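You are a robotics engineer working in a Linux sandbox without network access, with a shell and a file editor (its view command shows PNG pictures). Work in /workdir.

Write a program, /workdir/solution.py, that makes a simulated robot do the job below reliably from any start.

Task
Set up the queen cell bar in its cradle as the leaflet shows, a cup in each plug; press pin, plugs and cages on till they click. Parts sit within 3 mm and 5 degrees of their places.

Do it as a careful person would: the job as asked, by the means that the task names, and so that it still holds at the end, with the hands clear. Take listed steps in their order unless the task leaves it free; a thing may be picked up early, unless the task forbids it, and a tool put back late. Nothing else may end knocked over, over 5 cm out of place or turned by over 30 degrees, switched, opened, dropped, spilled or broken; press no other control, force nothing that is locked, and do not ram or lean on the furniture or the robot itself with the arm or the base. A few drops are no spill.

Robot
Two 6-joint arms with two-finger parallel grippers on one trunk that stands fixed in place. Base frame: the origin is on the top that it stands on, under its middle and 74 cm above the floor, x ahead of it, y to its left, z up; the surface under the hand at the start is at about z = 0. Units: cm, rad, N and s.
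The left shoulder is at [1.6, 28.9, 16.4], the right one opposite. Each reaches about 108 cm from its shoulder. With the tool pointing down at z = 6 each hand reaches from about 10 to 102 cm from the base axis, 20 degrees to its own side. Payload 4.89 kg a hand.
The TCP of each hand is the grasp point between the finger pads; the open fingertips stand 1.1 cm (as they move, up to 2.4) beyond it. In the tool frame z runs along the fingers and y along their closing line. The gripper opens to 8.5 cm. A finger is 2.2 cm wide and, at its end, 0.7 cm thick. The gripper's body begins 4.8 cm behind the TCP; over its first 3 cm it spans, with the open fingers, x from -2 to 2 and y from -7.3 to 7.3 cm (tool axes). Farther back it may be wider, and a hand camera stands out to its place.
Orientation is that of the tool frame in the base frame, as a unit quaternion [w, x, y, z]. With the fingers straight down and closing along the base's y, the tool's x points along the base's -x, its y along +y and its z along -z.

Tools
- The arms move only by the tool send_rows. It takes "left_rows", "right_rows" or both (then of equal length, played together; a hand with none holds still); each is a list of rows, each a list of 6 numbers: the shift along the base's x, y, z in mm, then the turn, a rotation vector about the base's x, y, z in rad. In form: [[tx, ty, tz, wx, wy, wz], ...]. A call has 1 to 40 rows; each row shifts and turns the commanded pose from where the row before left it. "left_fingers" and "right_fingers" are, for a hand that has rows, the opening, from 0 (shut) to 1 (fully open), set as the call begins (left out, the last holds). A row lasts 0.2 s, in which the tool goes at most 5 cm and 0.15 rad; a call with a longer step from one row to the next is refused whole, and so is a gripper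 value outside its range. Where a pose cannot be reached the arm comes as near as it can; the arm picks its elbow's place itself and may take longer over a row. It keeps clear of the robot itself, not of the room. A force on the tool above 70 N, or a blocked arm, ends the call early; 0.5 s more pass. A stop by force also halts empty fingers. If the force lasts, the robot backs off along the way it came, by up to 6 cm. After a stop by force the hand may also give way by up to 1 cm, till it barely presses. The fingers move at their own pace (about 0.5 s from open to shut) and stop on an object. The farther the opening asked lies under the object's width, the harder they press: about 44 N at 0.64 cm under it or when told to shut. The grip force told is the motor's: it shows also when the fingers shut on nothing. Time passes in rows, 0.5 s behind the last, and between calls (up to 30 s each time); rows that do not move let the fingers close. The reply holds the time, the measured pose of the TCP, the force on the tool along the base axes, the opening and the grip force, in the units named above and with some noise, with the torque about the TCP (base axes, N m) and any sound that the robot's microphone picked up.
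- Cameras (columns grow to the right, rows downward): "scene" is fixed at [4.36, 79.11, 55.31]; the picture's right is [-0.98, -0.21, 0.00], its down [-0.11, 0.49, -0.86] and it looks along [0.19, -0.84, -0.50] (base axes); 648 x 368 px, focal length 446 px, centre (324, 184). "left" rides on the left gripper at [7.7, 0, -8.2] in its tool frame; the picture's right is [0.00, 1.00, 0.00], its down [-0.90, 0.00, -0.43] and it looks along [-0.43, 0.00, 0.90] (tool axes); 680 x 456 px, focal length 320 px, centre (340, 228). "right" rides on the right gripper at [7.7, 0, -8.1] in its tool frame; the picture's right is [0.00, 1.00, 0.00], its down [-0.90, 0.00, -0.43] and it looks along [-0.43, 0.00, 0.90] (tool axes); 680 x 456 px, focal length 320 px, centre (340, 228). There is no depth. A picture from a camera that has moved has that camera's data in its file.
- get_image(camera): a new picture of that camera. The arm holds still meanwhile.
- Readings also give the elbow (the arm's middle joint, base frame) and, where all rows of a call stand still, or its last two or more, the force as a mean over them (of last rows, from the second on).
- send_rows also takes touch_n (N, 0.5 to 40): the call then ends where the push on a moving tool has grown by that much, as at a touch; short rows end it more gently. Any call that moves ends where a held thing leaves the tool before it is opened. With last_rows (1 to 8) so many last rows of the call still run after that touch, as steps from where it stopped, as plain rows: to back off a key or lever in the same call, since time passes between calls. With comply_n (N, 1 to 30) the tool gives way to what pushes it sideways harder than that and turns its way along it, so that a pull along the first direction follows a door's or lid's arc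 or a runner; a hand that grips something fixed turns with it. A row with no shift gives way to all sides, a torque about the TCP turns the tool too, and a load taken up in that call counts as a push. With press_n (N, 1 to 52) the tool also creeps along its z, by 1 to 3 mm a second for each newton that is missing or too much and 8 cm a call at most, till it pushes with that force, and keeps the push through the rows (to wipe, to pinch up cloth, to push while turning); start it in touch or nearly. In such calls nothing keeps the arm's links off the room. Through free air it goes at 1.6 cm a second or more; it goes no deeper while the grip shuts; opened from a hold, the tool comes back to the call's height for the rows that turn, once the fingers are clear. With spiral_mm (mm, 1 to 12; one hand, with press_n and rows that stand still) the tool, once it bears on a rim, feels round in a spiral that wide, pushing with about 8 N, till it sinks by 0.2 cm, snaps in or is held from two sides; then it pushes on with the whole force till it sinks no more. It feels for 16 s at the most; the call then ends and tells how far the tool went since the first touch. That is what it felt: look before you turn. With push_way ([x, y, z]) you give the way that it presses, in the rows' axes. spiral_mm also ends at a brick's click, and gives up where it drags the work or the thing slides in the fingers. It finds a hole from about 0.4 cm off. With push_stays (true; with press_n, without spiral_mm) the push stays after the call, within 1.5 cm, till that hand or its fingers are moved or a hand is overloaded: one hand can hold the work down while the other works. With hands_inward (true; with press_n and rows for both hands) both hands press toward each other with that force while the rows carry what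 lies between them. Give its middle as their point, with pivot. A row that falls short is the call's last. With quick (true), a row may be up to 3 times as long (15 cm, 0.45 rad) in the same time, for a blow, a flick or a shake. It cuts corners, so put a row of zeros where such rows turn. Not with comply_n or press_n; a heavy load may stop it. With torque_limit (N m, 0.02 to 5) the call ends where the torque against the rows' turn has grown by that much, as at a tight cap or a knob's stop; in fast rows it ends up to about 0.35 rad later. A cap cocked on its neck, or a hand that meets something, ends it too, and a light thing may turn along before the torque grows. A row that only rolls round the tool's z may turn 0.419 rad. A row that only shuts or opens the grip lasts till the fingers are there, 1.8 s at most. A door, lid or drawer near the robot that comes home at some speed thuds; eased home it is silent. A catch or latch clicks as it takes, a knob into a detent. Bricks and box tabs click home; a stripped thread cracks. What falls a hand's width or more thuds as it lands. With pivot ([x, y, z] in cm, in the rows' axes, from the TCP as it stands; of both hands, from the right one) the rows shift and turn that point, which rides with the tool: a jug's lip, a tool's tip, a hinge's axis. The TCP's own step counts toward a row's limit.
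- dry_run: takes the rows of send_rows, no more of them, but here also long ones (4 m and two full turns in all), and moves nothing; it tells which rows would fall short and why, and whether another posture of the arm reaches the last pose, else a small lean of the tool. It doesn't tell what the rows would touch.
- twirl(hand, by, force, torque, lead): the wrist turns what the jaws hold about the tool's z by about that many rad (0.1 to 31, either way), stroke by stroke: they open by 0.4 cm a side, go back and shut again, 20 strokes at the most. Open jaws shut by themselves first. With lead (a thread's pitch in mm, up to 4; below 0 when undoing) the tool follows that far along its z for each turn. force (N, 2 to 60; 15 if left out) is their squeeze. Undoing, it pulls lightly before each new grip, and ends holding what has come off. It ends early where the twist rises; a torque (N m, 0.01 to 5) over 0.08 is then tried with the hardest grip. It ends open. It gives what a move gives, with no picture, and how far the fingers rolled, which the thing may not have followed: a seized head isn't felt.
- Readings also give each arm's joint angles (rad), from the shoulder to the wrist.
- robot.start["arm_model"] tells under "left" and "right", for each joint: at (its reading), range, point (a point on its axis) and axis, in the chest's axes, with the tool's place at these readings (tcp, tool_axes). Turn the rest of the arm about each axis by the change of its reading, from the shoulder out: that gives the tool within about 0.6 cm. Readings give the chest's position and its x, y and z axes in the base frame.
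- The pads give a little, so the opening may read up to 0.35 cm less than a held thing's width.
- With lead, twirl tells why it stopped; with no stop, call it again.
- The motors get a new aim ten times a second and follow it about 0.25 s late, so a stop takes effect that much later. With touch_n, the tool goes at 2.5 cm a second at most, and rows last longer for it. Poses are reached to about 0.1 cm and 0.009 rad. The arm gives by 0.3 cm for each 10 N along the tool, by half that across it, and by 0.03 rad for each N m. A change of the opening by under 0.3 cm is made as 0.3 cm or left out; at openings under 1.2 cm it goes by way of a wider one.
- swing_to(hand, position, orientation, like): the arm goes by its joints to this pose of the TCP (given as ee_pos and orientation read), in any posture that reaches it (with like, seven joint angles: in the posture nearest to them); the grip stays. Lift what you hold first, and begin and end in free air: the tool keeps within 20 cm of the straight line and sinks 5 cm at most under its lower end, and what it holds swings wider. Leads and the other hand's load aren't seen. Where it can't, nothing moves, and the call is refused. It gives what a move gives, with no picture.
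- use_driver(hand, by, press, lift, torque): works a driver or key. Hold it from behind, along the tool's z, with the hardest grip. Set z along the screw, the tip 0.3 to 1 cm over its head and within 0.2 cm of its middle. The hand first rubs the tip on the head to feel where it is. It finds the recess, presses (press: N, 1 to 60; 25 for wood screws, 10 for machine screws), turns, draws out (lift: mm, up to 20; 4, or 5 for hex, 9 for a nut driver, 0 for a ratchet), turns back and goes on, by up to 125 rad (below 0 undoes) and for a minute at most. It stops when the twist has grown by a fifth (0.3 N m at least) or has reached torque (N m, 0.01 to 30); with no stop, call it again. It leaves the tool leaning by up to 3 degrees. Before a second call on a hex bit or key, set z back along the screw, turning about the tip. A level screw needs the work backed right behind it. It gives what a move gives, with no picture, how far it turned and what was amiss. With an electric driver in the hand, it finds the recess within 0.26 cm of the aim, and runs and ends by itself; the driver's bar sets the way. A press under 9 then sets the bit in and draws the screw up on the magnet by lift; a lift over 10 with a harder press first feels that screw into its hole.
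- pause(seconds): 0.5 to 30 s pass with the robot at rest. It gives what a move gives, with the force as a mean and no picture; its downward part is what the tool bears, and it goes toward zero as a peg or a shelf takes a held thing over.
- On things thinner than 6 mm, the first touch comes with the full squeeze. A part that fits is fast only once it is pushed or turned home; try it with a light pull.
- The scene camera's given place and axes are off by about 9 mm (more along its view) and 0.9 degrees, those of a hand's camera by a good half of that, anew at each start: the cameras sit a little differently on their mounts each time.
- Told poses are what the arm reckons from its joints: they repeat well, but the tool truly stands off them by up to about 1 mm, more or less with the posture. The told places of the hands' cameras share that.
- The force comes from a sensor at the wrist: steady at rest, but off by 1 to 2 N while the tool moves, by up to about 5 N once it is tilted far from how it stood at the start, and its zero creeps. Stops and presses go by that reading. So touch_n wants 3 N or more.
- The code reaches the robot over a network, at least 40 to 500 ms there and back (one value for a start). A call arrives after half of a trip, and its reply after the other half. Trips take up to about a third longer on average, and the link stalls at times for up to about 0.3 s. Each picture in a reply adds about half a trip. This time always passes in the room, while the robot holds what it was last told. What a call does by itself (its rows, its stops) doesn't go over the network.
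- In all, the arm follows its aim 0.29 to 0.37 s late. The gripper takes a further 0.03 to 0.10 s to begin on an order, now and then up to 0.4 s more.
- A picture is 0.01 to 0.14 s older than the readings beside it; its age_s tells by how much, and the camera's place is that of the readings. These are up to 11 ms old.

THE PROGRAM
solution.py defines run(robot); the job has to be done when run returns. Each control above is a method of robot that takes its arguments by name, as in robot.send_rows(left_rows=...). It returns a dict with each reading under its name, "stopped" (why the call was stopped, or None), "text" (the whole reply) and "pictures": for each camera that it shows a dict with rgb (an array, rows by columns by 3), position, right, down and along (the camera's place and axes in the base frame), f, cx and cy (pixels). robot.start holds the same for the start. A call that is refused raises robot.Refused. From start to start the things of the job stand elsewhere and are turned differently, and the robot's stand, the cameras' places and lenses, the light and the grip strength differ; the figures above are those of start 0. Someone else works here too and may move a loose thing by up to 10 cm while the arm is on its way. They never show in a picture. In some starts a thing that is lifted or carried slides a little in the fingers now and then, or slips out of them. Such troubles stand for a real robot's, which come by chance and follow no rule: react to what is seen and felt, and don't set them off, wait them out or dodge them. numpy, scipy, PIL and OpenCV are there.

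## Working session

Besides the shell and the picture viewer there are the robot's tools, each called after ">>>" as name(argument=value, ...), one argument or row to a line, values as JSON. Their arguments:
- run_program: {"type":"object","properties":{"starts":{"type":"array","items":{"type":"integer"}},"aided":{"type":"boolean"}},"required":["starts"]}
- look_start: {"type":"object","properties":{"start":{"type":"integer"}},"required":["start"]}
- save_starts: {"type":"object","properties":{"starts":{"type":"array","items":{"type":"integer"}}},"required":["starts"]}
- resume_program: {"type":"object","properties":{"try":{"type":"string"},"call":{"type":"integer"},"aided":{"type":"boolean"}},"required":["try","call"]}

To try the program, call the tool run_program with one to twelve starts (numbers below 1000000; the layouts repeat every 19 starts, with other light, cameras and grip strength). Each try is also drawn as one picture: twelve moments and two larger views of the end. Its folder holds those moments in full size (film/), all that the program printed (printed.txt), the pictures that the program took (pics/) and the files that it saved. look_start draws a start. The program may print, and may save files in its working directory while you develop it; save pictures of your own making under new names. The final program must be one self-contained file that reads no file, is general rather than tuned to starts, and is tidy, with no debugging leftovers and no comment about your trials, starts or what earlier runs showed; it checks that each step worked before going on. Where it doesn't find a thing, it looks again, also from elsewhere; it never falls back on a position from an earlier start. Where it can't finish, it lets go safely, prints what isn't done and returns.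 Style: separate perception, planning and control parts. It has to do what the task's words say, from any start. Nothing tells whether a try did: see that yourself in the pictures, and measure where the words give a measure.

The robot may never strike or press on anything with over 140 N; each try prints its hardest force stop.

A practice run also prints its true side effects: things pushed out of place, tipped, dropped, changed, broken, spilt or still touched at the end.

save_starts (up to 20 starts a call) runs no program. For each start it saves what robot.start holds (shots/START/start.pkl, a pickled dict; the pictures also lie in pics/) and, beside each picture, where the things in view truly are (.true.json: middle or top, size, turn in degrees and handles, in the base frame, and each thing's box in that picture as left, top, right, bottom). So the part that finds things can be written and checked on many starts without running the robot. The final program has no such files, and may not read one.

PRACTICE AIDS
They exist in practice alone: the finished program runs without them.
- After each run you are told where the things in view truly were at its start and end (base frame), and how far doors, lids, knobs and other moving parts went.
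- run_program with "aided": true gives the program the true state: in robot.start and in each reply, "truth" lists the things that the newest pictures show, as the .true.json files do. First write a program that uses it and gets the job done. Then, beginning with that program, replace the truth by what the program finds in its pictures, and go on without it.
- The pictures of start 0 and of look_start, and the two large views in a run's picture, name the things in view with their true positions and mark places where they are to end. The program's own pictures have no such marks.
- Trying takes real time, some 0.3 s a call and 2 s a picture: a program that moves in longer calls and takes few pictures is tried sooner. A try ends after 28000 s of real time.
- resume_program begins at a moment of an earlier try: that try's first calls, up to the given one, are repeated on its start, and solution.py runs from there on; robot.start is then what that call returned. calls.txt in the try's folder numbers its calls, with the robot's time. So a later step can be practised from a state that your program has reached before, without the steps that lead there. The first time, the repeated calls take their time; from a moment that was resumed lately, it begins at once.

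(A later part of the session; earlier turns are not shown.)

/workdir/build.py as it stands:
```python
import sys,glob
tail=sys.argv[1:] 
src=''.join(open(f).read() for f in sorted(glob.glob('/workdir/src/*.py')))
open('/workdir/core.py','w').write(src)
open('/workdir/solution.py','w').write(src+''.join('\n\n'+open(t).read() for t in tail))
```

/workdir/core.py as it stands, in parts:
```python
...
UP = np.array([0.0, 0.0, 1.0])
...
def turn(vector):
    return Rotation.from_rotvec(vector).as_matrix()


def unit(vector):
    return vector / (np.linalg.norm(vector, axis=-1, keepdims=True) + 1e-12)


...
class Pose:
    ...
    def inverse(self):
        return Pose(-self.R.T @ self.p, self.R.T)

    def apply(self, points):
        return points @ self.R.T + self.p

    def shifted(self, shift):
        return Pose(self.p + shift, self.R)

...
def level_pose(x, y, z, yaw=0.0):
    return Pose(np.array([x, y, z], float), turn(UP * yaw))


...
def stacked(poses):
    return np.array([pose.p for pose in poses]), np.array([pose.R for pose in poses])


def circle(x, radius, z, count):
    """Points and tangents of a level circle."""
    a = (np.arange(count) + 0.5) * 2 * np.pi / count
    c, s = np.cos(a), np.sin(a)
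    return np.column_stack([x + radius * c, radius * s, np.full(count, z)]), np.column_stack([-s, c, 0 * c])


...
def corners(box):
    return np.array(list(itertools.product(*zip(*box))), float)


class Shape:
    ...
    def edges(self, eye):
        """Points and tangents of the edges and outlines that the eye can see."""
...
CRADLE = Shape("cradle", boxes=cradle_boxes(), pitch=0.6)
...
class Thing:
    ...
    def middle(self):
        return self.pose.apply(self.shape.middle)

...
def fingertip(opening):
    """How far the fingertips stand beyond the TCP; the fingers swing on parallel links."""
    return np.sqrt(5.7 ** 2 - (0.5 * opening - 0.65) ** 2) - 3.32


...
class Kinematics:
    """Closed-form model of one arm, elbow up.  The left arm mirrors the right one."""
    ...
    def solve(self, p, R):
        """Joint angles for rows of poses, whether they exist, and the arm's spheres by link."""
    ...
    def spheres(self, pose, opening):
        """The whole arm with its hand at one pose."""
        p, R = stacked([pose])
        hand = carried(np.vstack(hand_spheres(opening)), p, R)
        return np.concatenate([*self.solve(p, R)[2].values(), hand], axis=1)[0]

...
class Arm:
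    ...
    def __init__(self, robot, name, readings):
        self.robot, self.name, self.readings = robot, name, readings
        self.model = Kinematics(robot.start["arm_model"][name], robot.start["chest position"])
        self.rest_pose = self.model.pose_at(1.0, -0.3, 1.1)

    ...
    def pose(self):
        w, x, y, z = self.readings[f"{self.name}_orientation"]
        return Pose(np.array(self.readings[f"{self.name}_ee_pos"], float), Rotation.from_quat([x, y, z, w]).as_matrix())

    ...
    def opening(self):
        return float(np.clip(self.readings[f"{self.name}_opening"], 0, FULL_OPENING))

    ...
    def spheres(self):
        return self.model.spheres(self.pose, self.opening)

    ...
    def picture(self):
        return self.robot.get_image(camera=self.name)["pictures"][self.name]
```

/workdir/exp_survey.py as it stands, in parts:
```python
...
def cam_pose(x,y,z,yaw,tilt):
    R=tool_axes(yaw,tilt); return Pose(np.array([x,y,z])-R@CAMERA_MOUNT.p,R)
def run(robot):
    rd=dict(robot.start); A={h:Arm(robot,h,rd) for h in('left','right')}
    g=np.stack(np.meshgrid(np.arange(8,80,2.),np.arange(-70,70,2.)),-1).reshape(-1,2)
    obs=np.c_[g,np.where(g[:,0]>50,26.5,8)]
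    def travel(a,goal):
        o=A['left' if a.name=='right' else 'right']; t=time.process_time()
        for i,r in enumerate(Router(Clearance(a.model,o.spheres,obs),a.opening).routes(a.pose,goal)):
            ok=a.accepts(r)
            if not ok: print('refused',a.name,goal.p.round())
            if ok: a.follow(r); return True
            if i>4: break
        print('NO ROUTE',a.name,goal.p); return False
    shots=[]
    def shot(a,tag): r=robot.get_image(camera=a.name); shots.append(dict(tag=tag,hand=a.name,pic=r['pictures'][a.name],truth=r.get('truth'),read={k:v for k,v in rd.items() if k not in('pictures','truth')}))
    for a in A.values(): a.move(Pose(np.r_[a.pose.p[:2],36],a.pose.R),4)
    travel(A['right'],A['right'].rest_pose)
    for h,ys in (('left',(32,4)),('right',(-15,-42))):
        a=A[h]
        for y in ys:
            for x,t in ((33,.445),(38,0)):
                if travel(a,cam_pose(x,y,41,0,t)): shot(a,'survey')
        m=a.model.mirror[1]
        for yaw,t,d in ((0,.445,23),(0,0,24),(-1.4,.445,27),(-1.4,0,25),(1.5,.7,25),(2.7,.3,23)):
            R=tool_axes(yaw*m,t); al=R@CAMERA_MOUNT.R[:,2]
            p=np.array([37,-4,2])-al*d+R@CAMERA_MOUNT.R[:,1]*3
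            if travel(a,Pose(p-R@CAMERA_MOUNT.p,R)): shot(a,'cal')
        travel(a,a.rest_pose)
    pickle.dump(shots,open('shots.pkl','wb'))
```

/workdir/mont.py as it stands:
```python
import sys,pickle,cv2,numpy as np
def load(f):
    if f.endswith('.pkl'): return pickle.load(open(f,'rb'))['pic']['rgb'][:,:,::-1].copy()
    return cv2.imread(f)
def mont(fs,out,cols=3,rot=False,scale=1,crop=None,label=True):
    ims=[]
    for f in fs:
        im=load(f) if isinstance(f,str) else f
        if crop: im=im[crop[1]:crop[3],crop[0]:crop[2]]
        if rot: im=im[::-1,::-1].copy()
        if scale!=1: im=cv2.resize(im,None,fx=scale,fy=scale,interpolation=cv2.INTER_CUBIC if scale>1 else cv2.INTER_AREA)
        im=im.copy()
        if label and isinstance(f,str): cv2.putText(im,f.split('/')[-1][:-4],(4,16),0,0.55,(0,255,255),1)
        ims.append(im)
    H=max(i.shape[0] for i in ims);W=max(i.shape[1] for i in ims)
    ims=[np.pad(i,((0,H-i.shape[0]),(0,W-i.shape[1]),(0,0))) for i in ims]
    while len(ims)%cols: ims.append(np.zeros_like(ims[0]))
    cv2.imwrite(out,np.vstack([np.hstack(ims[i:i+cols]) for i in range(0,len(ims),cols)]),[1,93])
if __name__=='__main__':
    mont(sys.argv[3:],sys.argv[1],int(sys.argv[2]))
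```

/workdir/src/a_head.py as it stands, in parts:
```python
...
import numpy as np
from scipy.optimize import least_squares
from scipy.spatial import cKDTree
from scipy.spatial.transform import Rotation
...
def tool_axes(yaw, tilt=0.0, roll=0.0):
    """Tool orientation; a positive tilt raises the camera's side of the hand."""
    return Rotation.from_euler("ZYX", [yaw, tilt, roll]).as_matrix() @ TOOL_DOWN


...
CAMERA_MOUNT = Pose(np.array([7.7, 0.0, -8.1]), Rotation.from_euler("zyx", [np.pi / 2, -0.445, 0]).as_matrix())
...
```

View /workdir/v/m.jpg

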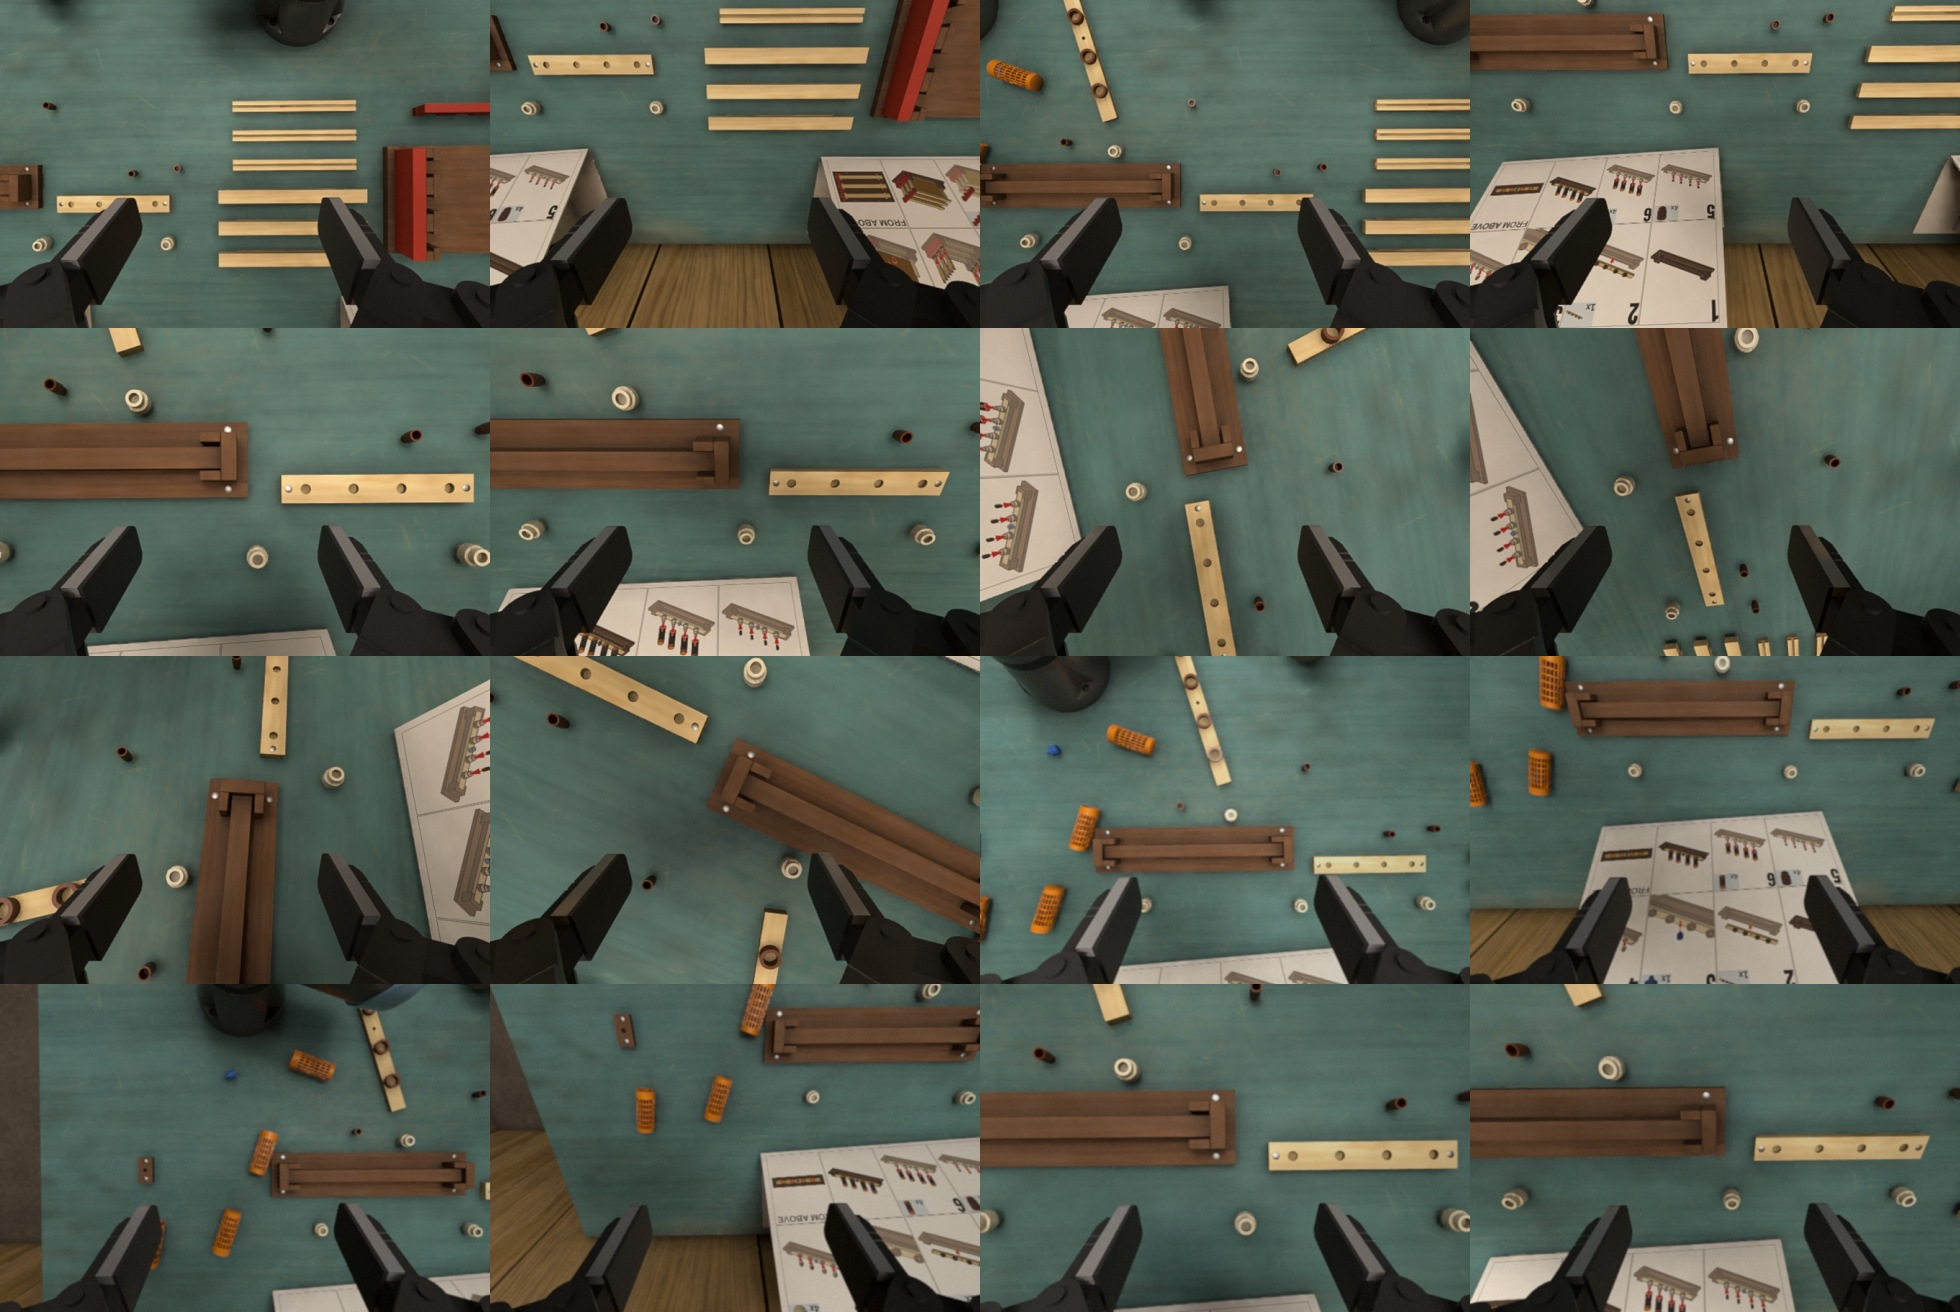

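```bash
cd /workdir; cat > t1.py <<'E'
import pickle,cv2,numpy as np
from mont import mont
out=[]
for st in (0,1,2):
  S=pickle.load(open(f'runs/012_start{st}/shots.pkl','rb'))
  for idx in ((2,3,4),(10,12,14)):
    im=np.full((500,600,3),90,np.uint8)
    for i in idx:
        rgb=cv2.GaussianBlur(S[i]['pic']['rgb'].astype(np.float32),(0,0),.8)
        L=np.log(rgb+8); u=L[...,0]-L[...,1]; v=L[...,2]-L[...,1]
        m=(u<-.1)&(rgb[...,1]>50); u0,v0,g0=np.median(u[m]),np.median(v[m]),np.median(rgb[m],0)
        print(st,i,round(u0,2),round(v0,2),g0.round(),end=' | ')
        g=np.hypot(cv2.Sobel(L[...,0],-1,1,0),cv2.Sobel(L[...,0],-1,0,1)); k=g<.6
        x=((u-u0+.6)*250)[k].astype(int).clip(0,599); y=((.9-(v-v0))*200)[k].astype(int).clip(0,499)
        im[y,x]=rgb[k][:,::-1]
    print()
    for t in np.arange(-.5,1.8,.25): cv2.putText(im,'%.2f'%t,(int((t+.6)*250)-12,495),0,.35,(255,255,255)); cv2.line(im,(int((t+.6)*250),0),(int((t+.6)*250),480),(110,110,110))
    for t in np.arange(-1.5,.9,.25): cv2.putText(im,'%.2f'%t,(0,int((.9-t)*200)),0,.35,(255,255,255)); cv2.line(im,(35,int((.9-t)*200)),(600,int((.9-t)*200)),(110,110,110))
    out.append(im)
mont(out,'v/m.jpg',3)
E
python t1.py
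```

```text
0 2 -0.21 -0.11 [ 86. 109.  97.] | 0 3 -0.22 -0.11 [ 85. 107.  95.] | 0 4 -0.21 -0.11 [ 89. 113. 101.] | 
0 10 -0.21 -0.08 [ 89. 112. 103.] | 0 12 -0.21 -0.08 [75. 94. 87.] | 0 14 -0.21 -0.08 [ 79. 100.  92.] | 
1 2 -0.2 -0.11 [ 81. 101.  90.] | 1 3 -0.2 -0.11 [74. 93. 82.] | 1 4 -0.2 -0.11 [ 87. 108.  96.] | 
1 10 -0.23 -0.08 [ 88. 113. 103.] | 1 12 -0.23 -0.08 [73. 93. 86.] | 1 14 -0.23 -0.08 [77. 99. 91.] | 
2 2 -0.24 -0.07 [ 82. 107.  99.] | 2 3 -0.25 -0.07 [ 91. 118. 109.] | 2 4 -0.24 -0.07 [ 82. 107.  99.] | 
2 10 -0.24 -0.09 [ 88. 115. 104.] | 2 12 -0.23 -0.09 [ 85. 110. 100.] | 2 14 -0.24 -0.09 [ 84. 108.  98.] | 
```

View /workdir/v/m.jpg

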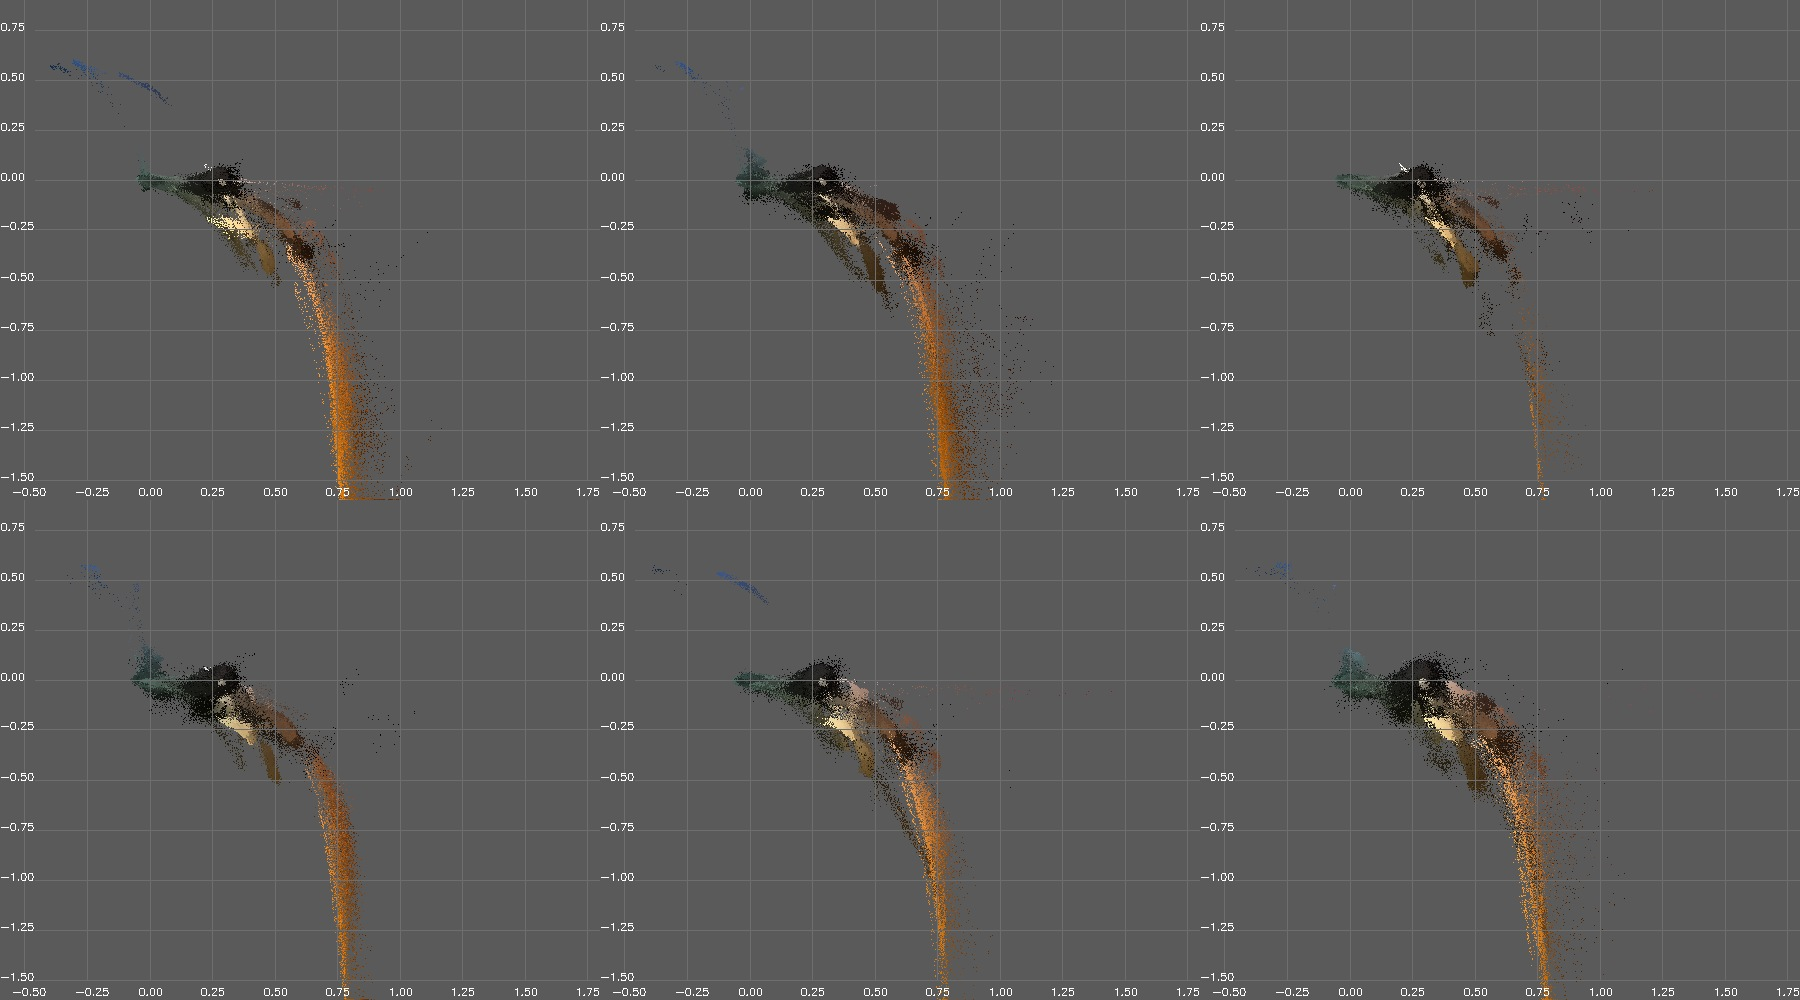

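```bash
cd /workdir; cat > src/b_view.py <<'E'


# =============================================================================
# Perception
# =============================================================================

class Camera:
    """What is learnt about a hand camera: how it sits, and how it shows the table's colour."""

    def __init__(self):
        self.correction = Pose(np.zeros(3), np.eye(3))
        self.table_tone = None


class View:
    """One picture, with its pixels sorted by colour."""

    def __init__(self, picture, camera, tool, opening, robot_spheres):
        axes = np.column_stack([picture["right"], picture["down"], picture["along"]])
        self.told = Pose(np.array(picture["position"], float), Rotation.from_matrix(axes).as_matrix())
        self.camera, self.tool, self.opening, self.robot_spheres = camera, tool, opening, robot_spheres
        self.focal, self.centre = picture["f"], np.array([picture["cx"], picture["cy"]]) - 0.5
        rgb = np.asarray(picture["rgb"], np.float32)
        self.size = rgb.shape[:2]
        self.lab = cv2.cvtColor(cv2.GaussianBlur(rgb, (0, 0), 0.6) / 255, cv2.COLOR_RGB2Lab) * np.float32([1, 1.5, 1])
        self.colours = self.sort_colours(cv2.GaussianBlur(rgb, (0, 0), 0.8))
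        self.blocked = self.find_robot()

    def sort_colours(self, rgb):
        """Colours are told by their ratios, measured against the table's."""
        log = np.log(rgb + 8)
        ratios = log[..., [0, 2]] - log[..., [1]]
        if self.camera.table_tone is None:
            self.camera.table_tone = np.median(ratios[:self.size[0] // 2].reshape(-1, 2), axis=0)
        red, blue = np.moveaxis(ratios - self.camera.table_tone, 2, 0)
        table = (red < 0.15) & (np.abs(blue) < 0.27)
        light = rgb[..., 1] / (np.median(rgb[..., 1][table]) if table.any() else 100)
        orange = (blue < -0.55) & (red > 0.55)
        brown = (red + 0.5 * blue > 0.36) & (red > 0.38) & ~orange
        plain = ~table & ~orange & ~brown & (blue < 0.27)
        cream = plain & ((light > 0.85) | (light > 0.45) & (blue < -0.1))
        return {"table": table, "blue": blue >= 0.27, "orange": orange, "brown": brown,
                "cream": cream, "dark": plain & ~cream}

    def find_robot(self):
        """Pixels that the fingers or the arms may cover."""
        mask = np.zeros(self.size, np.uint8)
        for solid in finger_solids(self.opening):
            self.fill(mask, self.tool.apply(solid))
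        mask = cv2.dilate(mask, np.ones((9, 9), np.uint8))
        local = self.pose.inverse().apply(self.robot_spheres[:, :3])
        for centre, depth, radius in zip(self.robot_spheres[:, :3], local[:, 2], self.robot_spheres[:, 3]):
            if depth > radius + 1:
                self.fill(mask, centre + radius * BALL)
        return mask > 0

    @property
    def pose(self):
        return self.told @ self.camera.correction

    def project(self, points, pose=None):
        pose = pose or self.pose
        local = (points - pose.p) @ pose.R
        return self.focal * local[..., :2] / local[..., 2:].clip(0.3) + self.centre

    def on_level(self, pixels, z):
        """Where the rays of these pixels meet the level z."""
        flat = (np.asarray(pixels, float) - self.centre) / self.focal
        pose = self.pose
        rays = np.concatenate([flat, np.ones(flat.shape[:-1] + (1,))], axis=-1) @ pose.R.T
        return pose.p + rays * (z - pose.p[2]) / np.minimum(rays[..., 2:], -1e-3)

    def scale_at(self, point):
        """Pixels per cm."""
        return self.focal / max(1.0, (point - self.pose.p) @ self.pose.axis)

    def inside(self, pixels, margin=2):
        return ((pixels > margin) & (pixels < np.array(self.size[::-1]) - 1 - margin)).all(-1)

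    def read(self, mask, pixels):
        columns, rows = np.moveaxis(np.clip(np.rint(pixels), 0, np.array(self.size[::-1]) - 1).astype(int), -1, 0)
        return mask[rows, columns]

    def shows(self, points):
        pixels = self.project(points)
        return self.inside(pixels) & ~self.read(self.blocked, pixels)

    def fill(self, mask, solid):
        """Paints a convex solid, given by its corners, into a mask."""
        pose = self.pose
        depth = (solid - pose.p) @ pose.axis - 1.0
        front, back = solid[depth > 0], solid[depth <= 0]
        if not len(front):
            return
        near, far = depth[depth > 0, None, None], depth[None, depth <= 0, None]
        cut = (front[:, None] + (back[None] - front[:, None]) * near / (near - far)).reshape(-1, 3)
        hull = cv2.convexHull(np.rint(8 * self.project(np.vstack([front, cut]))).astype(np.int32))
        cv2.fillConvexPoly(mask, hull, 1, shift=3)

    def silhouette(self, things, grown=0):
        mask = np.zeros(self.size, np.uint8)
        for thing in things:
            for solid in thing.shape.solids:
                self.fill(mask, thing.pose.apply(solid))
        return cv2.dilate(mask, np.ones((2 * grown + 1,) * 2, np.uint8)) > 0

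    def sample(self, pixels):
        grid = pixels.reshape(len(pixels), -1, 2).astype(np.float32)
        values = cv2.remap(self.lab, grid, None, cv2.INTER_LINEAR, borderMode=cv2.BORDER_REPLICATE)
        return values.reshape(pixels.shape[:-1] + (3,))


def perpendicular(directions):
    return unit(directions)[..., ::-1] * (-1, 1)


class EdgeMatch:
    """The edges of a thing's model, each paired with the nearest strong edge in a picture."""

    def __init__(self, view, thing, reach, blocked, shift=0.0):
        self.view = view
        points, tangents = thing.shape.edges(thing.pose.inverse().apply(view.pose.p))
        pixels = view.project(thing.pose.apply(points))
        normals = perpendicular(view.project(thing.pose.apply(points + 0.01 * tangents)) - pixels)
        pixels = pixels + shift
        self.expected = len(points)
        seen = view.inside(pixels, 3) & ~view.read(blocked, pixels)
        self.points, self.normals, pixels = points[seen], normals[seen], pixels[seen]
        self.offsets, self.strength = self.search(pixels, reach) if seen.any() else (np.zeros(0), np.zeros(0))
        self.found = pixels + self.offsets[:, None] * self.normals
        self.weights = (self.strength / 5).clip(0, 1) * (self.strength > 1.2)

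    def search(self, pixels, reach):
        steps = np.arange(-reach - 1, reach + 1.01, 0.5)
        across = pixels[:, None] + steps[:, None] * self.normals[:, None]
        along = perpendicular(self.normals)[:, None]
        profile = sum(self.view.sample(across + k * along) for k in (-1, 0, 1)) / 3
        slope = np.linalg.norm(profile[:, 2:] - profile[:, :-2], axis=2)
        before, here, after = slope[:, :-2], slope[:, 1:-1], slope[:, 2:]
        merit = np.sqrt(here) * ((here >= before) & (here >= after)) * np.exp(-(steps[2:-2] / reach) ** 2)
        best = np.arange(len(pixels)), merit.argmax(1)
        between = 0.25 * (before - after)[best] / np.minimum((before - 2 * here + after)[best], -1e-6)
        return steps[2:-2][best[1]] + between.clip(-0.5, 0.5), here[best] * (merit[best] > 0)

    def errors(self, pose, camera_pose=None):
        pixels = self.view.project(pose.apply(self.points), camera_pose)
        return ((pixels - self.found) * self.normals).sum(1) * self.weights

    @property
    def support(self):
        """For each edge point, from 0 to 1, how well the picture bears it out."""
        return self.weights * np.exp(-(self.offsets / 1.2) ** 2)


def solve_robustly(errors, priors, start, scale):
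    """Least squares in which edge errors well over the scale count little."""
    def residuals(x):
        e = errors(x)
        return np.r_[np.sign(e) * scale * np.sqrt(np.log1p((e / scale) ** 2)), priors(x)]

    return least_squares(residuals, start, x_scale="jac", max_nfev=8).x


def refine(views, shape, pose_of, start, spread, reaches, blocked=None):
    """Moves a model, by the parameters of pose_of, till its edges lie on the pictures' edges."""
    x = np.array(start, float)
    blocked = blocked or [view.blocked for view in views]
    for reach in reaches:
        matches = [EdgeMatch(view, Thing(shape, pose_of(x)), reach, mask) for view, mask in zip(views, blocked)]

        def errors(y):
            pose = pose_of(y)
            return np.concatenate([match.errors(pose) for match in matches])

        x = solve_robustly(errors, lambda y: (y - start) / spread, x, max(0.5, reach / 3))
    return x, [EdgeMatch(view, Thing(shape, pose_of(x)), 2, mask) for view, mask in zip(views, blocked)]


class TableMap:
    """A grid over the table top, for gathering what several pictures show of it."""

    PITCH = 0.4
    XS, YS = np.arange(-6, 80, PITCH), np.arange(-72, 72, PITCH)
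    POINTS = np.stack([*np.meshgrid(XS, YS, indexing="ij"), np.zeros((len(XS), len(YS)))], axis=-1)

    @classmethod
    def share(cls, views, masks, z=0.0):
        """For each cell, in what share of the views that see it the mask is set."""
        hits, seen = 0, 0
        for view, mask in zip(views, masks):
            shown = view.shows(cls.POINTS + z * UP)
            hits, seen = hits + (shown & view.read(mask, view.project(cls.POINTS + z * UP))), seen + shown
        return hits / np.maximum(seen, 1)

    @classmethod
    def patches(cls, mask, least_area):
        """The points of each connected patch, the largest first."""
        count, labels, stats, _ = cv2.connectedComponentsWithStats(mask.astype(np.uint8))
        order = [i for i in np.argsort(-stats[:, 4]) if i and stats[i, 4] * cls.PITCH ** 2 > least_area]
        return [cls.POINTS[labels == i] for i in order]


def long_axis(points):
    """Middle, direction and the two extents of an oblong patch of points."""
    flat = points[:, :2] - points[:, :2].mean(0)
    along, across = np.linalg.svd(flat, full_matrices=False)[2]
    return points.mean(0), np.arctan2(along[1], along[0]), np.sqrt(12) * np.std(flat @ np.c_[along, across], axis=0)


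def opened(mask, size):
    return cv2.morphologyEx(mask.astype(np.uint8), cv2.MORPH_OPEN, disc(size)) > 0


def closed(mask, size):
    return cv2.morphologyEx(mask.astype(np.uint8), cv2.MORPH_CLOSE, disc(size)) > 0


def disc(size):
    return cv2.getStructuringElement(cv2.MORPH_ELLIPSE, (int(size) // 2 * 2 + 1,) * 2)


def find_cradle(views):
    brown = TableMap.share(views, [view.colours["brown"] for view in views], 1.2) >= 0.5
    for patch in TableMap.patches(opened(closed(brown, 3), 9), 120):
        middle, yaw, (length, width) = long_axis(patch)
        if abs(length - 34) < 5 and abs(width - 7.6) < 2.5:
            return level_pose(*middle[:2], 0, yaw % np.pi)
    return None


def best_shift(view, thing, mask, reach):
    """The shift in pixels that lays a thing's silhouette best on a mask."""
    model = view.silhouette([thing])[reach:-reach, reach:-reach].astype(np.float32)
    evidence = np.where(view.blocked, 0, np.where(mask, 1, -1)).astype(np.float32)
    column, row = cv2.minMaxLoc(cv2.matchTemplate(evidence, model, cv2.TM_CCORR))[3]
    return np.array([column, row]) - reach


def calibrate(views, cradle):
    """Finds from several views of the cradle how their camera sits, and where the cradle is.

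    Each view may also stand off a little by itself, as the arm's told poses do.
    Returns the cradle's pose and the share of its edges that the pictures bear out.
    """
    camera = views[0].camera
    spread = np.r_[3, 3, 0.1, [0.6] * 3, [0.012] * 3, [0.01] * 3 * len(views)]
    start = np.r_[cradle.p[:2], cradle.yaw, np.zeros(len(spread) - 3)]
    x = start.copy()

    def unpack(y):
        return level_pose(y[0], y[1], 0, y[2]), Pose(y[3:6], turn(y[6:9])), y[9:].reshape(-1, 3)

    def errors(y):
        pose, correction, offsets = unpack(y)
        return np.concatenate([match.errors(pose, (match.view.told @ correction).shifted(offset))
                               for match, offset in zip(matches, offsets)])

    for reach, by_colour in ((7, True), (5, True), (4, False), (3, False), (2, False), (2, False)):
        pose, camera.correction, offsets = unpack(x)
        matches = []
        for view, offset in zip(views, offsets):
            thing = Thing(CRADLE, pose.shifted(-offset))
            shift = best_shift(view, thing, view.colours["brown"], 40) if by_colour else 0.0
            matches.append(EdgeMatch(view, thing, reach, view.blocked, shift))
        x = solve_robustly(errors, lambda y: (y - start) / spread, x, max(0.5, reach / 4))
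    pose, camera.correction, offsets = unpack(x)
    calibrate.offsets = offsets
    return pose, np.concatenate([match.support for match in matches]).mean()
E
cat >> src/a_head.py <<'E'


def finger_solids(opening):
    """Corners, in the tool frame, of convex solids that cover the fingers and their links."""
    tip, gap = fingertip(opening), opening / 2
    solids = []
    for side in ((1, 1, 1), (1, -1, 1)):
        pad = corners(((-1.15, gap, tip - 3.8), (1.15, gap + 0.75, tip)))
        back = corners(((-0.9, gap + 0.3, tip - 5.6), (0.9, gap + 2.0, tip - 2.6)))
        joint = corners(((-1.4, gap + 0.6, tip - 5.6), (1.4, gap + 2.6, tip - 3.6)))
        knuckle = corners(((-1.4, 4.8, -8.2), (1.4, 7.0, -6.3)))
        link = corners(((-2.0, 0.6, -8.2), (2.0, 2.4, -7.0)))
        solids += [np.vstack(parts) * side for parts in ((pad,), (pad[::2], back, pad[1::2] * (0.7, 1, 1) + (0, 0.3, -0.6)),
                                                         (joint, knuckle), (joint, link))]
    return solids


BALL = unit(np.array([v for v in itertools.product((-1, 0, 1), repeat=3) if any(v)], float)) * 1.1
E
cat > devlib.py <<'E'
import pickle,glob,sys,time,json,os
sys.path.insert(0,'/workdir')
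from core import *
from mont import mont
np.set_printoptions(suppress=True,linewidth=170,precision=3)
ST=pickle.load(open('/workdir/shots/0/start.pkl','rb'))
KIN={h:Kinematics(ST['arm_model'][h],ST['chest position']) for h in('left','right')}
def tool(rd,h):
    w,x,y,z=rd[h+'_orientation']; return Pose(np.array(rd[h+'_ee_pos'],float),Rotation.from_quat([x,y,z,w]).as_matrix())
def mkview(s,cams):
    h=s['hand']; o='left' if h=='right' else 'right'; rd=s['read']; t=tool(rd,h)
    sph=np.vstack([np.concatenate(list(KIN[h].solve(*stacked([t]))[2].values()),1)[0],KIN[o].spheres(tool(rd,o),rd[o+'_opening'])])
    v=View(s['pic'],cams[h],t,min(8.5,max(0,rd[h+'_opening'])),sph); v.rgb=s['pic']['rgb']; v.tag=s.get('tag'); v.hand=h; v.truth=s.get('truth'); return v
def load(d):
    cams={h:Camera() for h in KIN}
    return [mkview(s,cams) for s in pickle.load(open(d+'/shots.pkl','rb'))],cams
def bgr(v): return v.rgb[:,:,::-1].copy()
def outline(im,m,col):
    cv2.drawContours(im,cv2.findContours(m.astype(np.uint8),cv2.RETR_LIST,cv2.CHAIN_APPROX_NONE)[0],-1,col,1); return im
def classes(v):
    im=np.zeros(v.size+(3,),np.uint8)
    for k,c in dict(table=(90,110,60),blue=(255,0,0),orange=(0,140,255),brown=(20,40,130),cream=(200,240,255),dark=(0,0,0)).items(): im[v.colours[k]]=c
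    return outline(im,v.blocked,(255,0,255))
def zoom(v,things,c=None,w=50,s=3,cols=((0,255,255),(255,0,255),(0,255,0))):
    if c is None: c=v.project(things[0].middle)
    x0,y0=int(c[0]-w),int(c[1]-w)
    im=cv2.warpAffine(bgr(v),np.float32([[s,0,(.5-x0)*s-.5],[0,s,(.5-y0)*s-.5]]),(int(2*w*s),int(2*w*s)),flags=cv2.INTER_CUBIC)
    for t,col in zip(things,list(cols)*9):
        P,_=t.shape.edges(t.pose.inverse().apply(v.pose.p))
        for p in v.project(t.pose.apply(P)): cv2.circle(im,(int((p[0]-x0+.5)*s),int((p[1]-y0+.5)*s)),1,col,-1)
    return im
E
python build.py; cat > t1.py <<'E'
from devlib import *
ims=[]
for st in (0,1,2):
    V,cams=load(f'runs/012_start{st}')
    t=time.time(); c=find_cradle([v for v in V if v.tag=='survey']); print(st,c.p,np.degrees(c.yaw),time.time()-t)
    for h in cams:
        t=time.time(); p,q=calibrate([v for v in V if v.tag=='cal' and v.hand==h],c)
        print(h,p.p,np.degrees(p.yaw).round(3),round(q,2),cams[h].correction.p,Rotation.from_matrix(cams[h].correction.R).as_rotvec()*1000,abs(calibrate.offsets).max(0),round(time.time()-t,1))
    ims+=[classes(V[i]) for i in (2,10,13)]
V,cams=[],{h:Camera() for h in KIN}
for n in ('plug0','cup2','cage0'):
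    s=pickle.load(open(f'runs/011_start0/{n}.pkl','rb')); v=mkview(dict(hand='right' if n=='cage0' else 'left',pic=s['pic'],read=s['last']),cams); ims.append(outline(bgr(v),v.blocked,(255,0,255)))
mont(ims,'v/m.jpg',3,scale=.85)
E
python t1.py
```

```text
0 [37.662  0.127  0.   ] 89.97364019847967 0.06738853454589844
left [37.506  0.046  0.   ] 89.869 0.76 [-0.088  0.041 -0.377] [ 4.666 -4.89  -3.007] [0.017 0.012 0.006] 0.7
right [37.46   0.039  0.   ] 89.758 0.81 [ 0.377 -0.244 -0.315] [  4.781 -10.03   11.99 ] [0.01  0.002 0.001] 0.6
1 [ 37.494 -20.917   0.   ] 89.76669754497418 0.06926965713500977
left [ 37.706 -22.586   0.   ] 90.837 0.54 [0.787 0.598 0.516] [ -7.412  -2.814 -11.665] [0.029 0.002 0.009] 0.5
right [ 37.597 -19.917   0.   ] 90.098 0.73 [-0.195 -0.389  0.415] [-0.939  6.316  7.049] [0.006 0.004 0.002] 0.5
2 [37.521 -5.587  0.   ] 90.2523495030669 0.07234311103820801
left [37.486 -5.034  0.   ] 90.088 0.81 [0.653 0.057 0.003] [ 0.521 -4.351 -6.007] [0.014 0.009 0.008] 0.6
right [37.459 -4.971  0.   ] 90.159 0.86 [ 0.072 -0.157 -0.295] [ -2.008   5.975 -10.16 ] [0.007 0.003 0.005] 0.6
```

View /workdir/v/m.jpg

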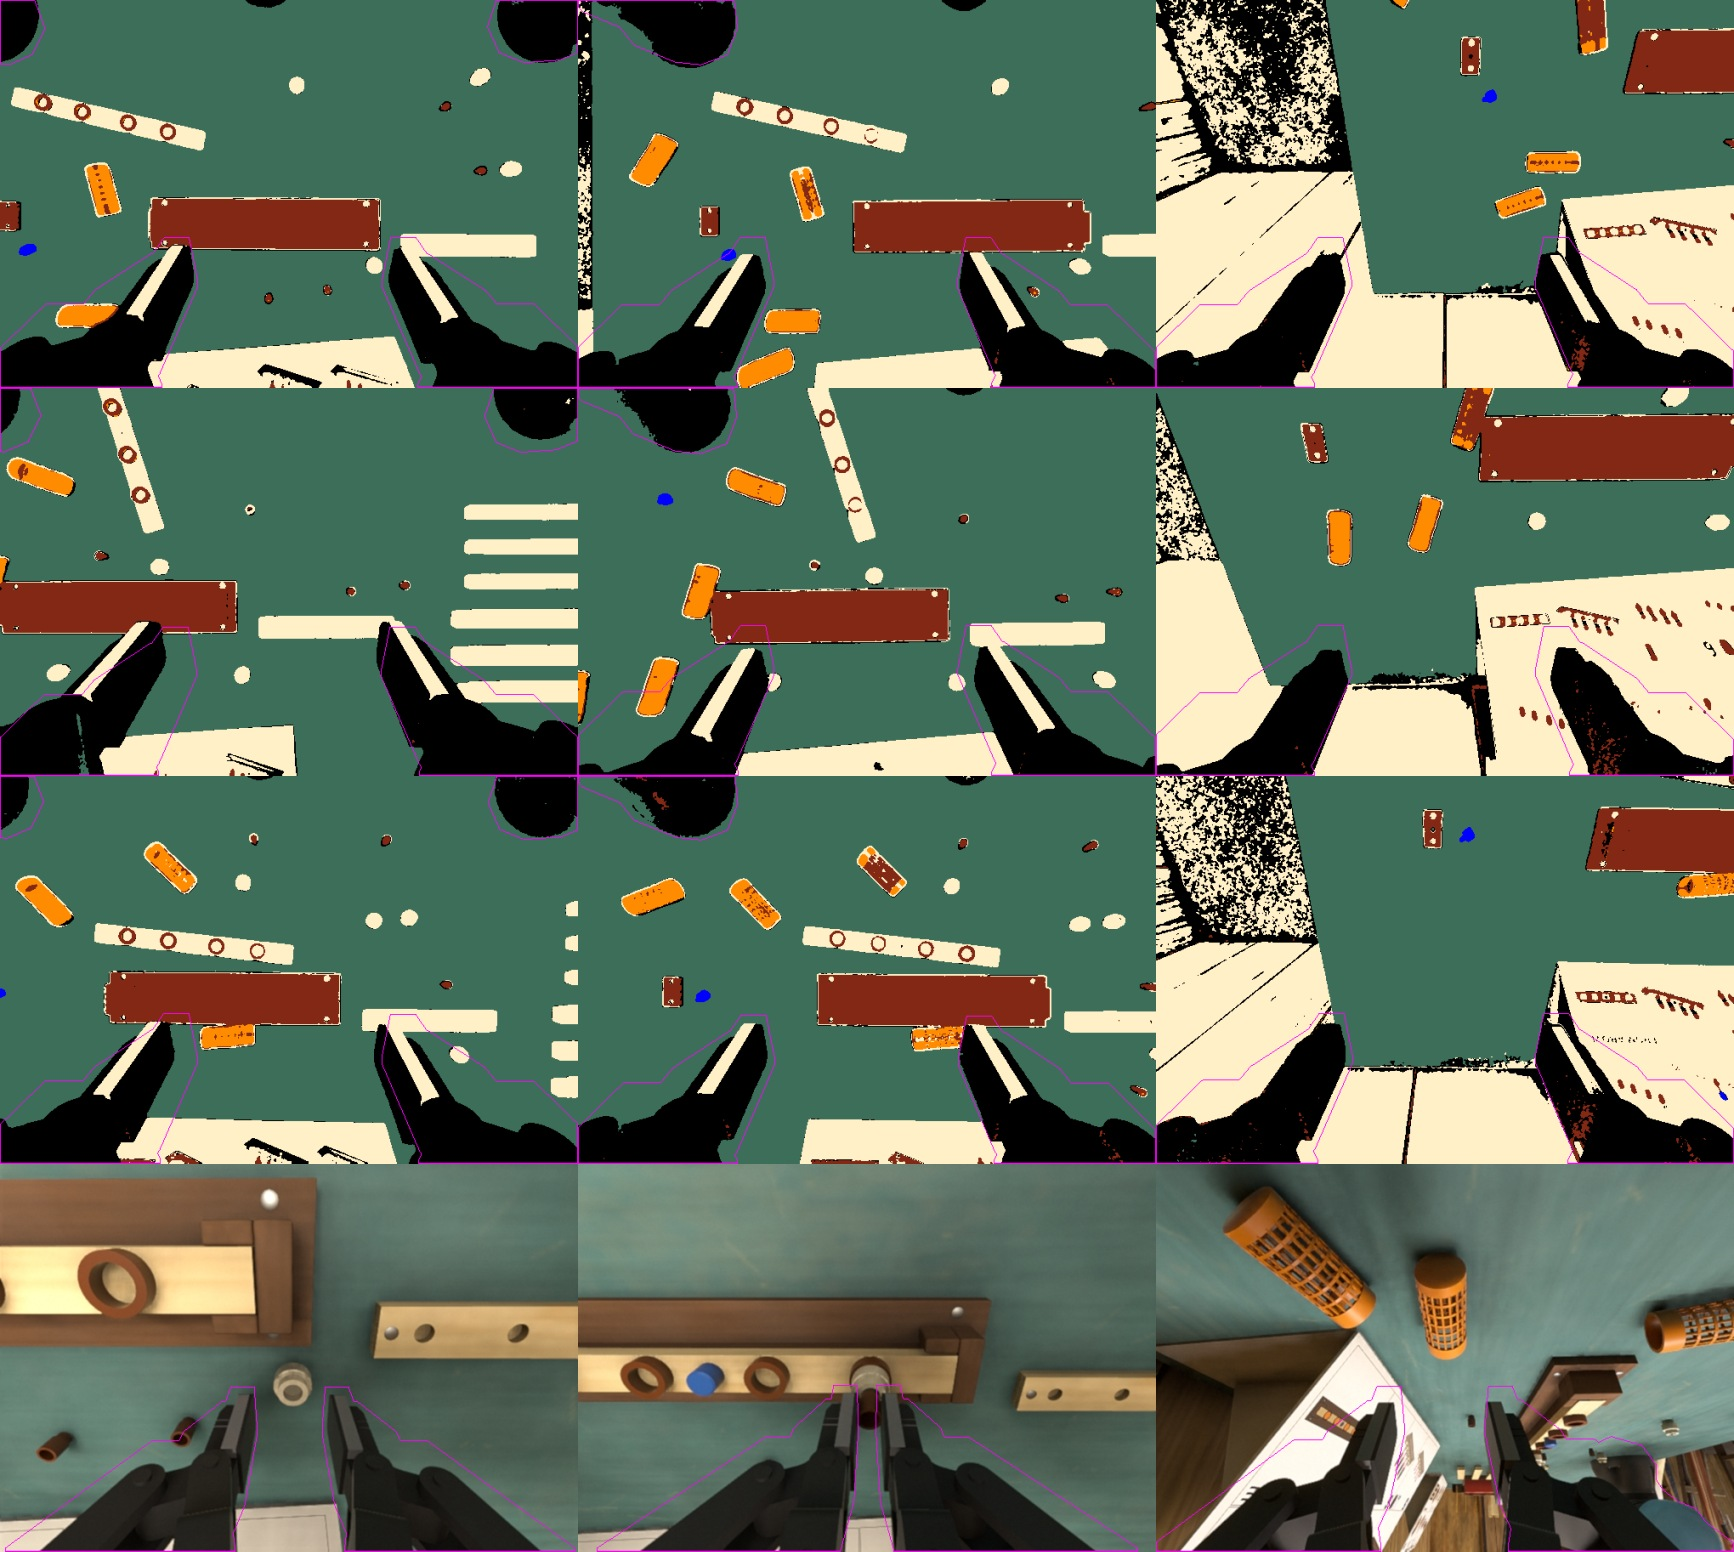

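```bash
cd /workdir; python - <<'E'
s=open('src/b_view.py').read()
a=s.index('def solve_robustly'); b=s.index('def refine(')
s=s[:a]+'''def improve(errors, x, prior, spread, scale):
    """One Gauss-Newton step in which errors well over the scale count little."""
    base = errors(x)
    slopes = np.column_stack([(errors(x + step) - base) / 1e-4 for step in 1e-4 * np.eye(len(x))])
    step = np.zeros(len(x))
    for _ in range(8):
        weighted = slopes.T / (1 + ((base + slopes @ step) / scale) ** 2)
        step = -np.linalg.solve(weighted @ slopes + np.diag(spread ** -2.0), weighted @ base + (x - prior) / spread ** 2)
    return x + step


'''+s[b:]
s=s.replace("x = solve_robustly(errors, lambda y: (y - start) / spread, x, max(0.5, reach / 3))","x = improve(errors, x, start, np.array(spread, float), max(0.5, reach / 3))")
s=s.replace("x = solve_robustly(errors, lambda y: (y - start) / spread, x, max(0.5, reach / 4))","x = improve(errors, x, start, spread, 30 if by_colour and reach > 6 else max(0.5, reach / 4))")
s=s.replace("        self.blocked = self.find_robot()\n","        self.robot_mask = None, None\n")
s=s.replace('''    def find_robot(self):
        """Pixels that the fingers or the arms may cover."""
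''','''    @property
    def blocked(self):
        """Pixels that the fingers or the arms may cover."""
        if self.robot_mask[0] is not self.camera.correction:
            self.robot_mask = self.camera.correction, self.draw_robot()
        return self.robot_mask[1]

    def draw_robot(self):
''')
open('src/b_view.py','w').write(s)
s=open('src/a_head.py').read()
s=s.replace("joint = corners(((-1.4, gap + 0.6, tip - 5.6), (1.4, gap + 2.6, tip - 3.6)))","joint = corners(((-1.0, gap + 0.6, tip - 5.8), (1.0, gap + 2.3, tip - 4.1)))")
s=s.replace("knuckle = corners(((-1.4, 4.8, -8.2), (1.4, 7.0, -6.3)))","knuckle = corners(((-1.0, 4.8, -8.2), (1.0, 7.0, -6.6)))")
s=s.replace("from scipy.optimize import least_squares\n","")
open('src/a_head.py','w').write(s)
s=open('exp_survey.py').read()
a=s.index("    travel(A['right'],A['right'].rest_pose)")
s=s[:a]+'''    cams={h:Camera() for h in A}; views=[]
    def look(a,tag):
        shot(a,tag); views.append(View(shots[-1]['pic'],cams[a.name],a.pose,a.opening,np.zeros((0,4))))
    def cal(a,c):
        m=a.model.mirror[1]
        for yaw,t,d,e in ((0,.445,22,0),(0,0,15,9),(-1.4,0,17,-8),(1.5,.9,19,8),(2.6,.3,20,-3),(-.6,.6,14,-10),(1.2,-.2,18,0)):
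            R=tool_axes(yaw*m,t); al=R@CAMERA_MOUNT.R[:,2]
            p=c.apply(np.array([e*m,0,2]))-al*d+R@CAMERA_MOUNT.R[:,1]*2
            if travel(a,Pose(p-R@CAMERA_MOUNT.p,R)): look(a,'cal')
    travel(A['right'],A['right'].rest_pose)
    for h,ys in (('left',(32,4)),('right',(-42,-15))):
        a=A[h]
        for y in ys:
            for x,t in ((28,.445),(38,0)):
                if travel(a,cam_pose(x,y,41,0,t)): look(a,'survey')
        if h=='left': travel(a,a.rest_pose)
    c=find_cradle(views); obs=np.c_[g,np.where(g[:,0]>56,26.5,5)]
    cal(A['right'],c); travel(A['right'],A['right'].rest_pose); cal(A['left'],c)
    pickle.dump(shots,open('shots.pkl','wb'))
'''
open('exp_survey.py','w').write(s)
E
python build.py exp_survey.py; python t1.py
```

```text
0 [37.662  0.127  0.   ] 89.97364019847967 0.07830095291137695
left [37.506  0.045  0.   ] 89.871 0.76 [-0.089  0.04  -0.376] [ 4.642 -4.848 -3.026] [0.017 0.012 0.006] 0.3
right [37.46  0.04  0.  ] 89.754 0.81 [ 0.378 -0.244 -0.315] [  4.774 -10.079  12.049] [0.01  0.002 0.001] 0.3
1 [ 37.494 -20.917   0.   ] 89.76669754497418 0.08641362190246582
left [ 37.705 -22.589   0.   ] 90.836 0.54 [0.784 0.6   0.515] [ -7.315  -2.716 -11.602] [0.029 0.002 0.009] 0.3
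right [ 37.596 -19.918   0.   ] 90.093 0.73 [-0.193 -0.391  0.417] [-1.002  6.232  7.136] [0.006 0.004 0.002] 0.3
2 [37.521 -5.587  0.   ] 90.2523495030669 0.08345723152160645
left [37.486 -5.034  0.   ] 90.087 0.81 [0.653 0.059 0.003] [ 0.6   -4.342 -5.976] [0.014 0.009 0.008] 0.3
right [37.459 -4.971  0.   ] 90.16 0.86 [ 0.072 -0.157 -0.295] [ -1.998   5.967 -10.169] [0.007 0.003 0.005] 0.3
```

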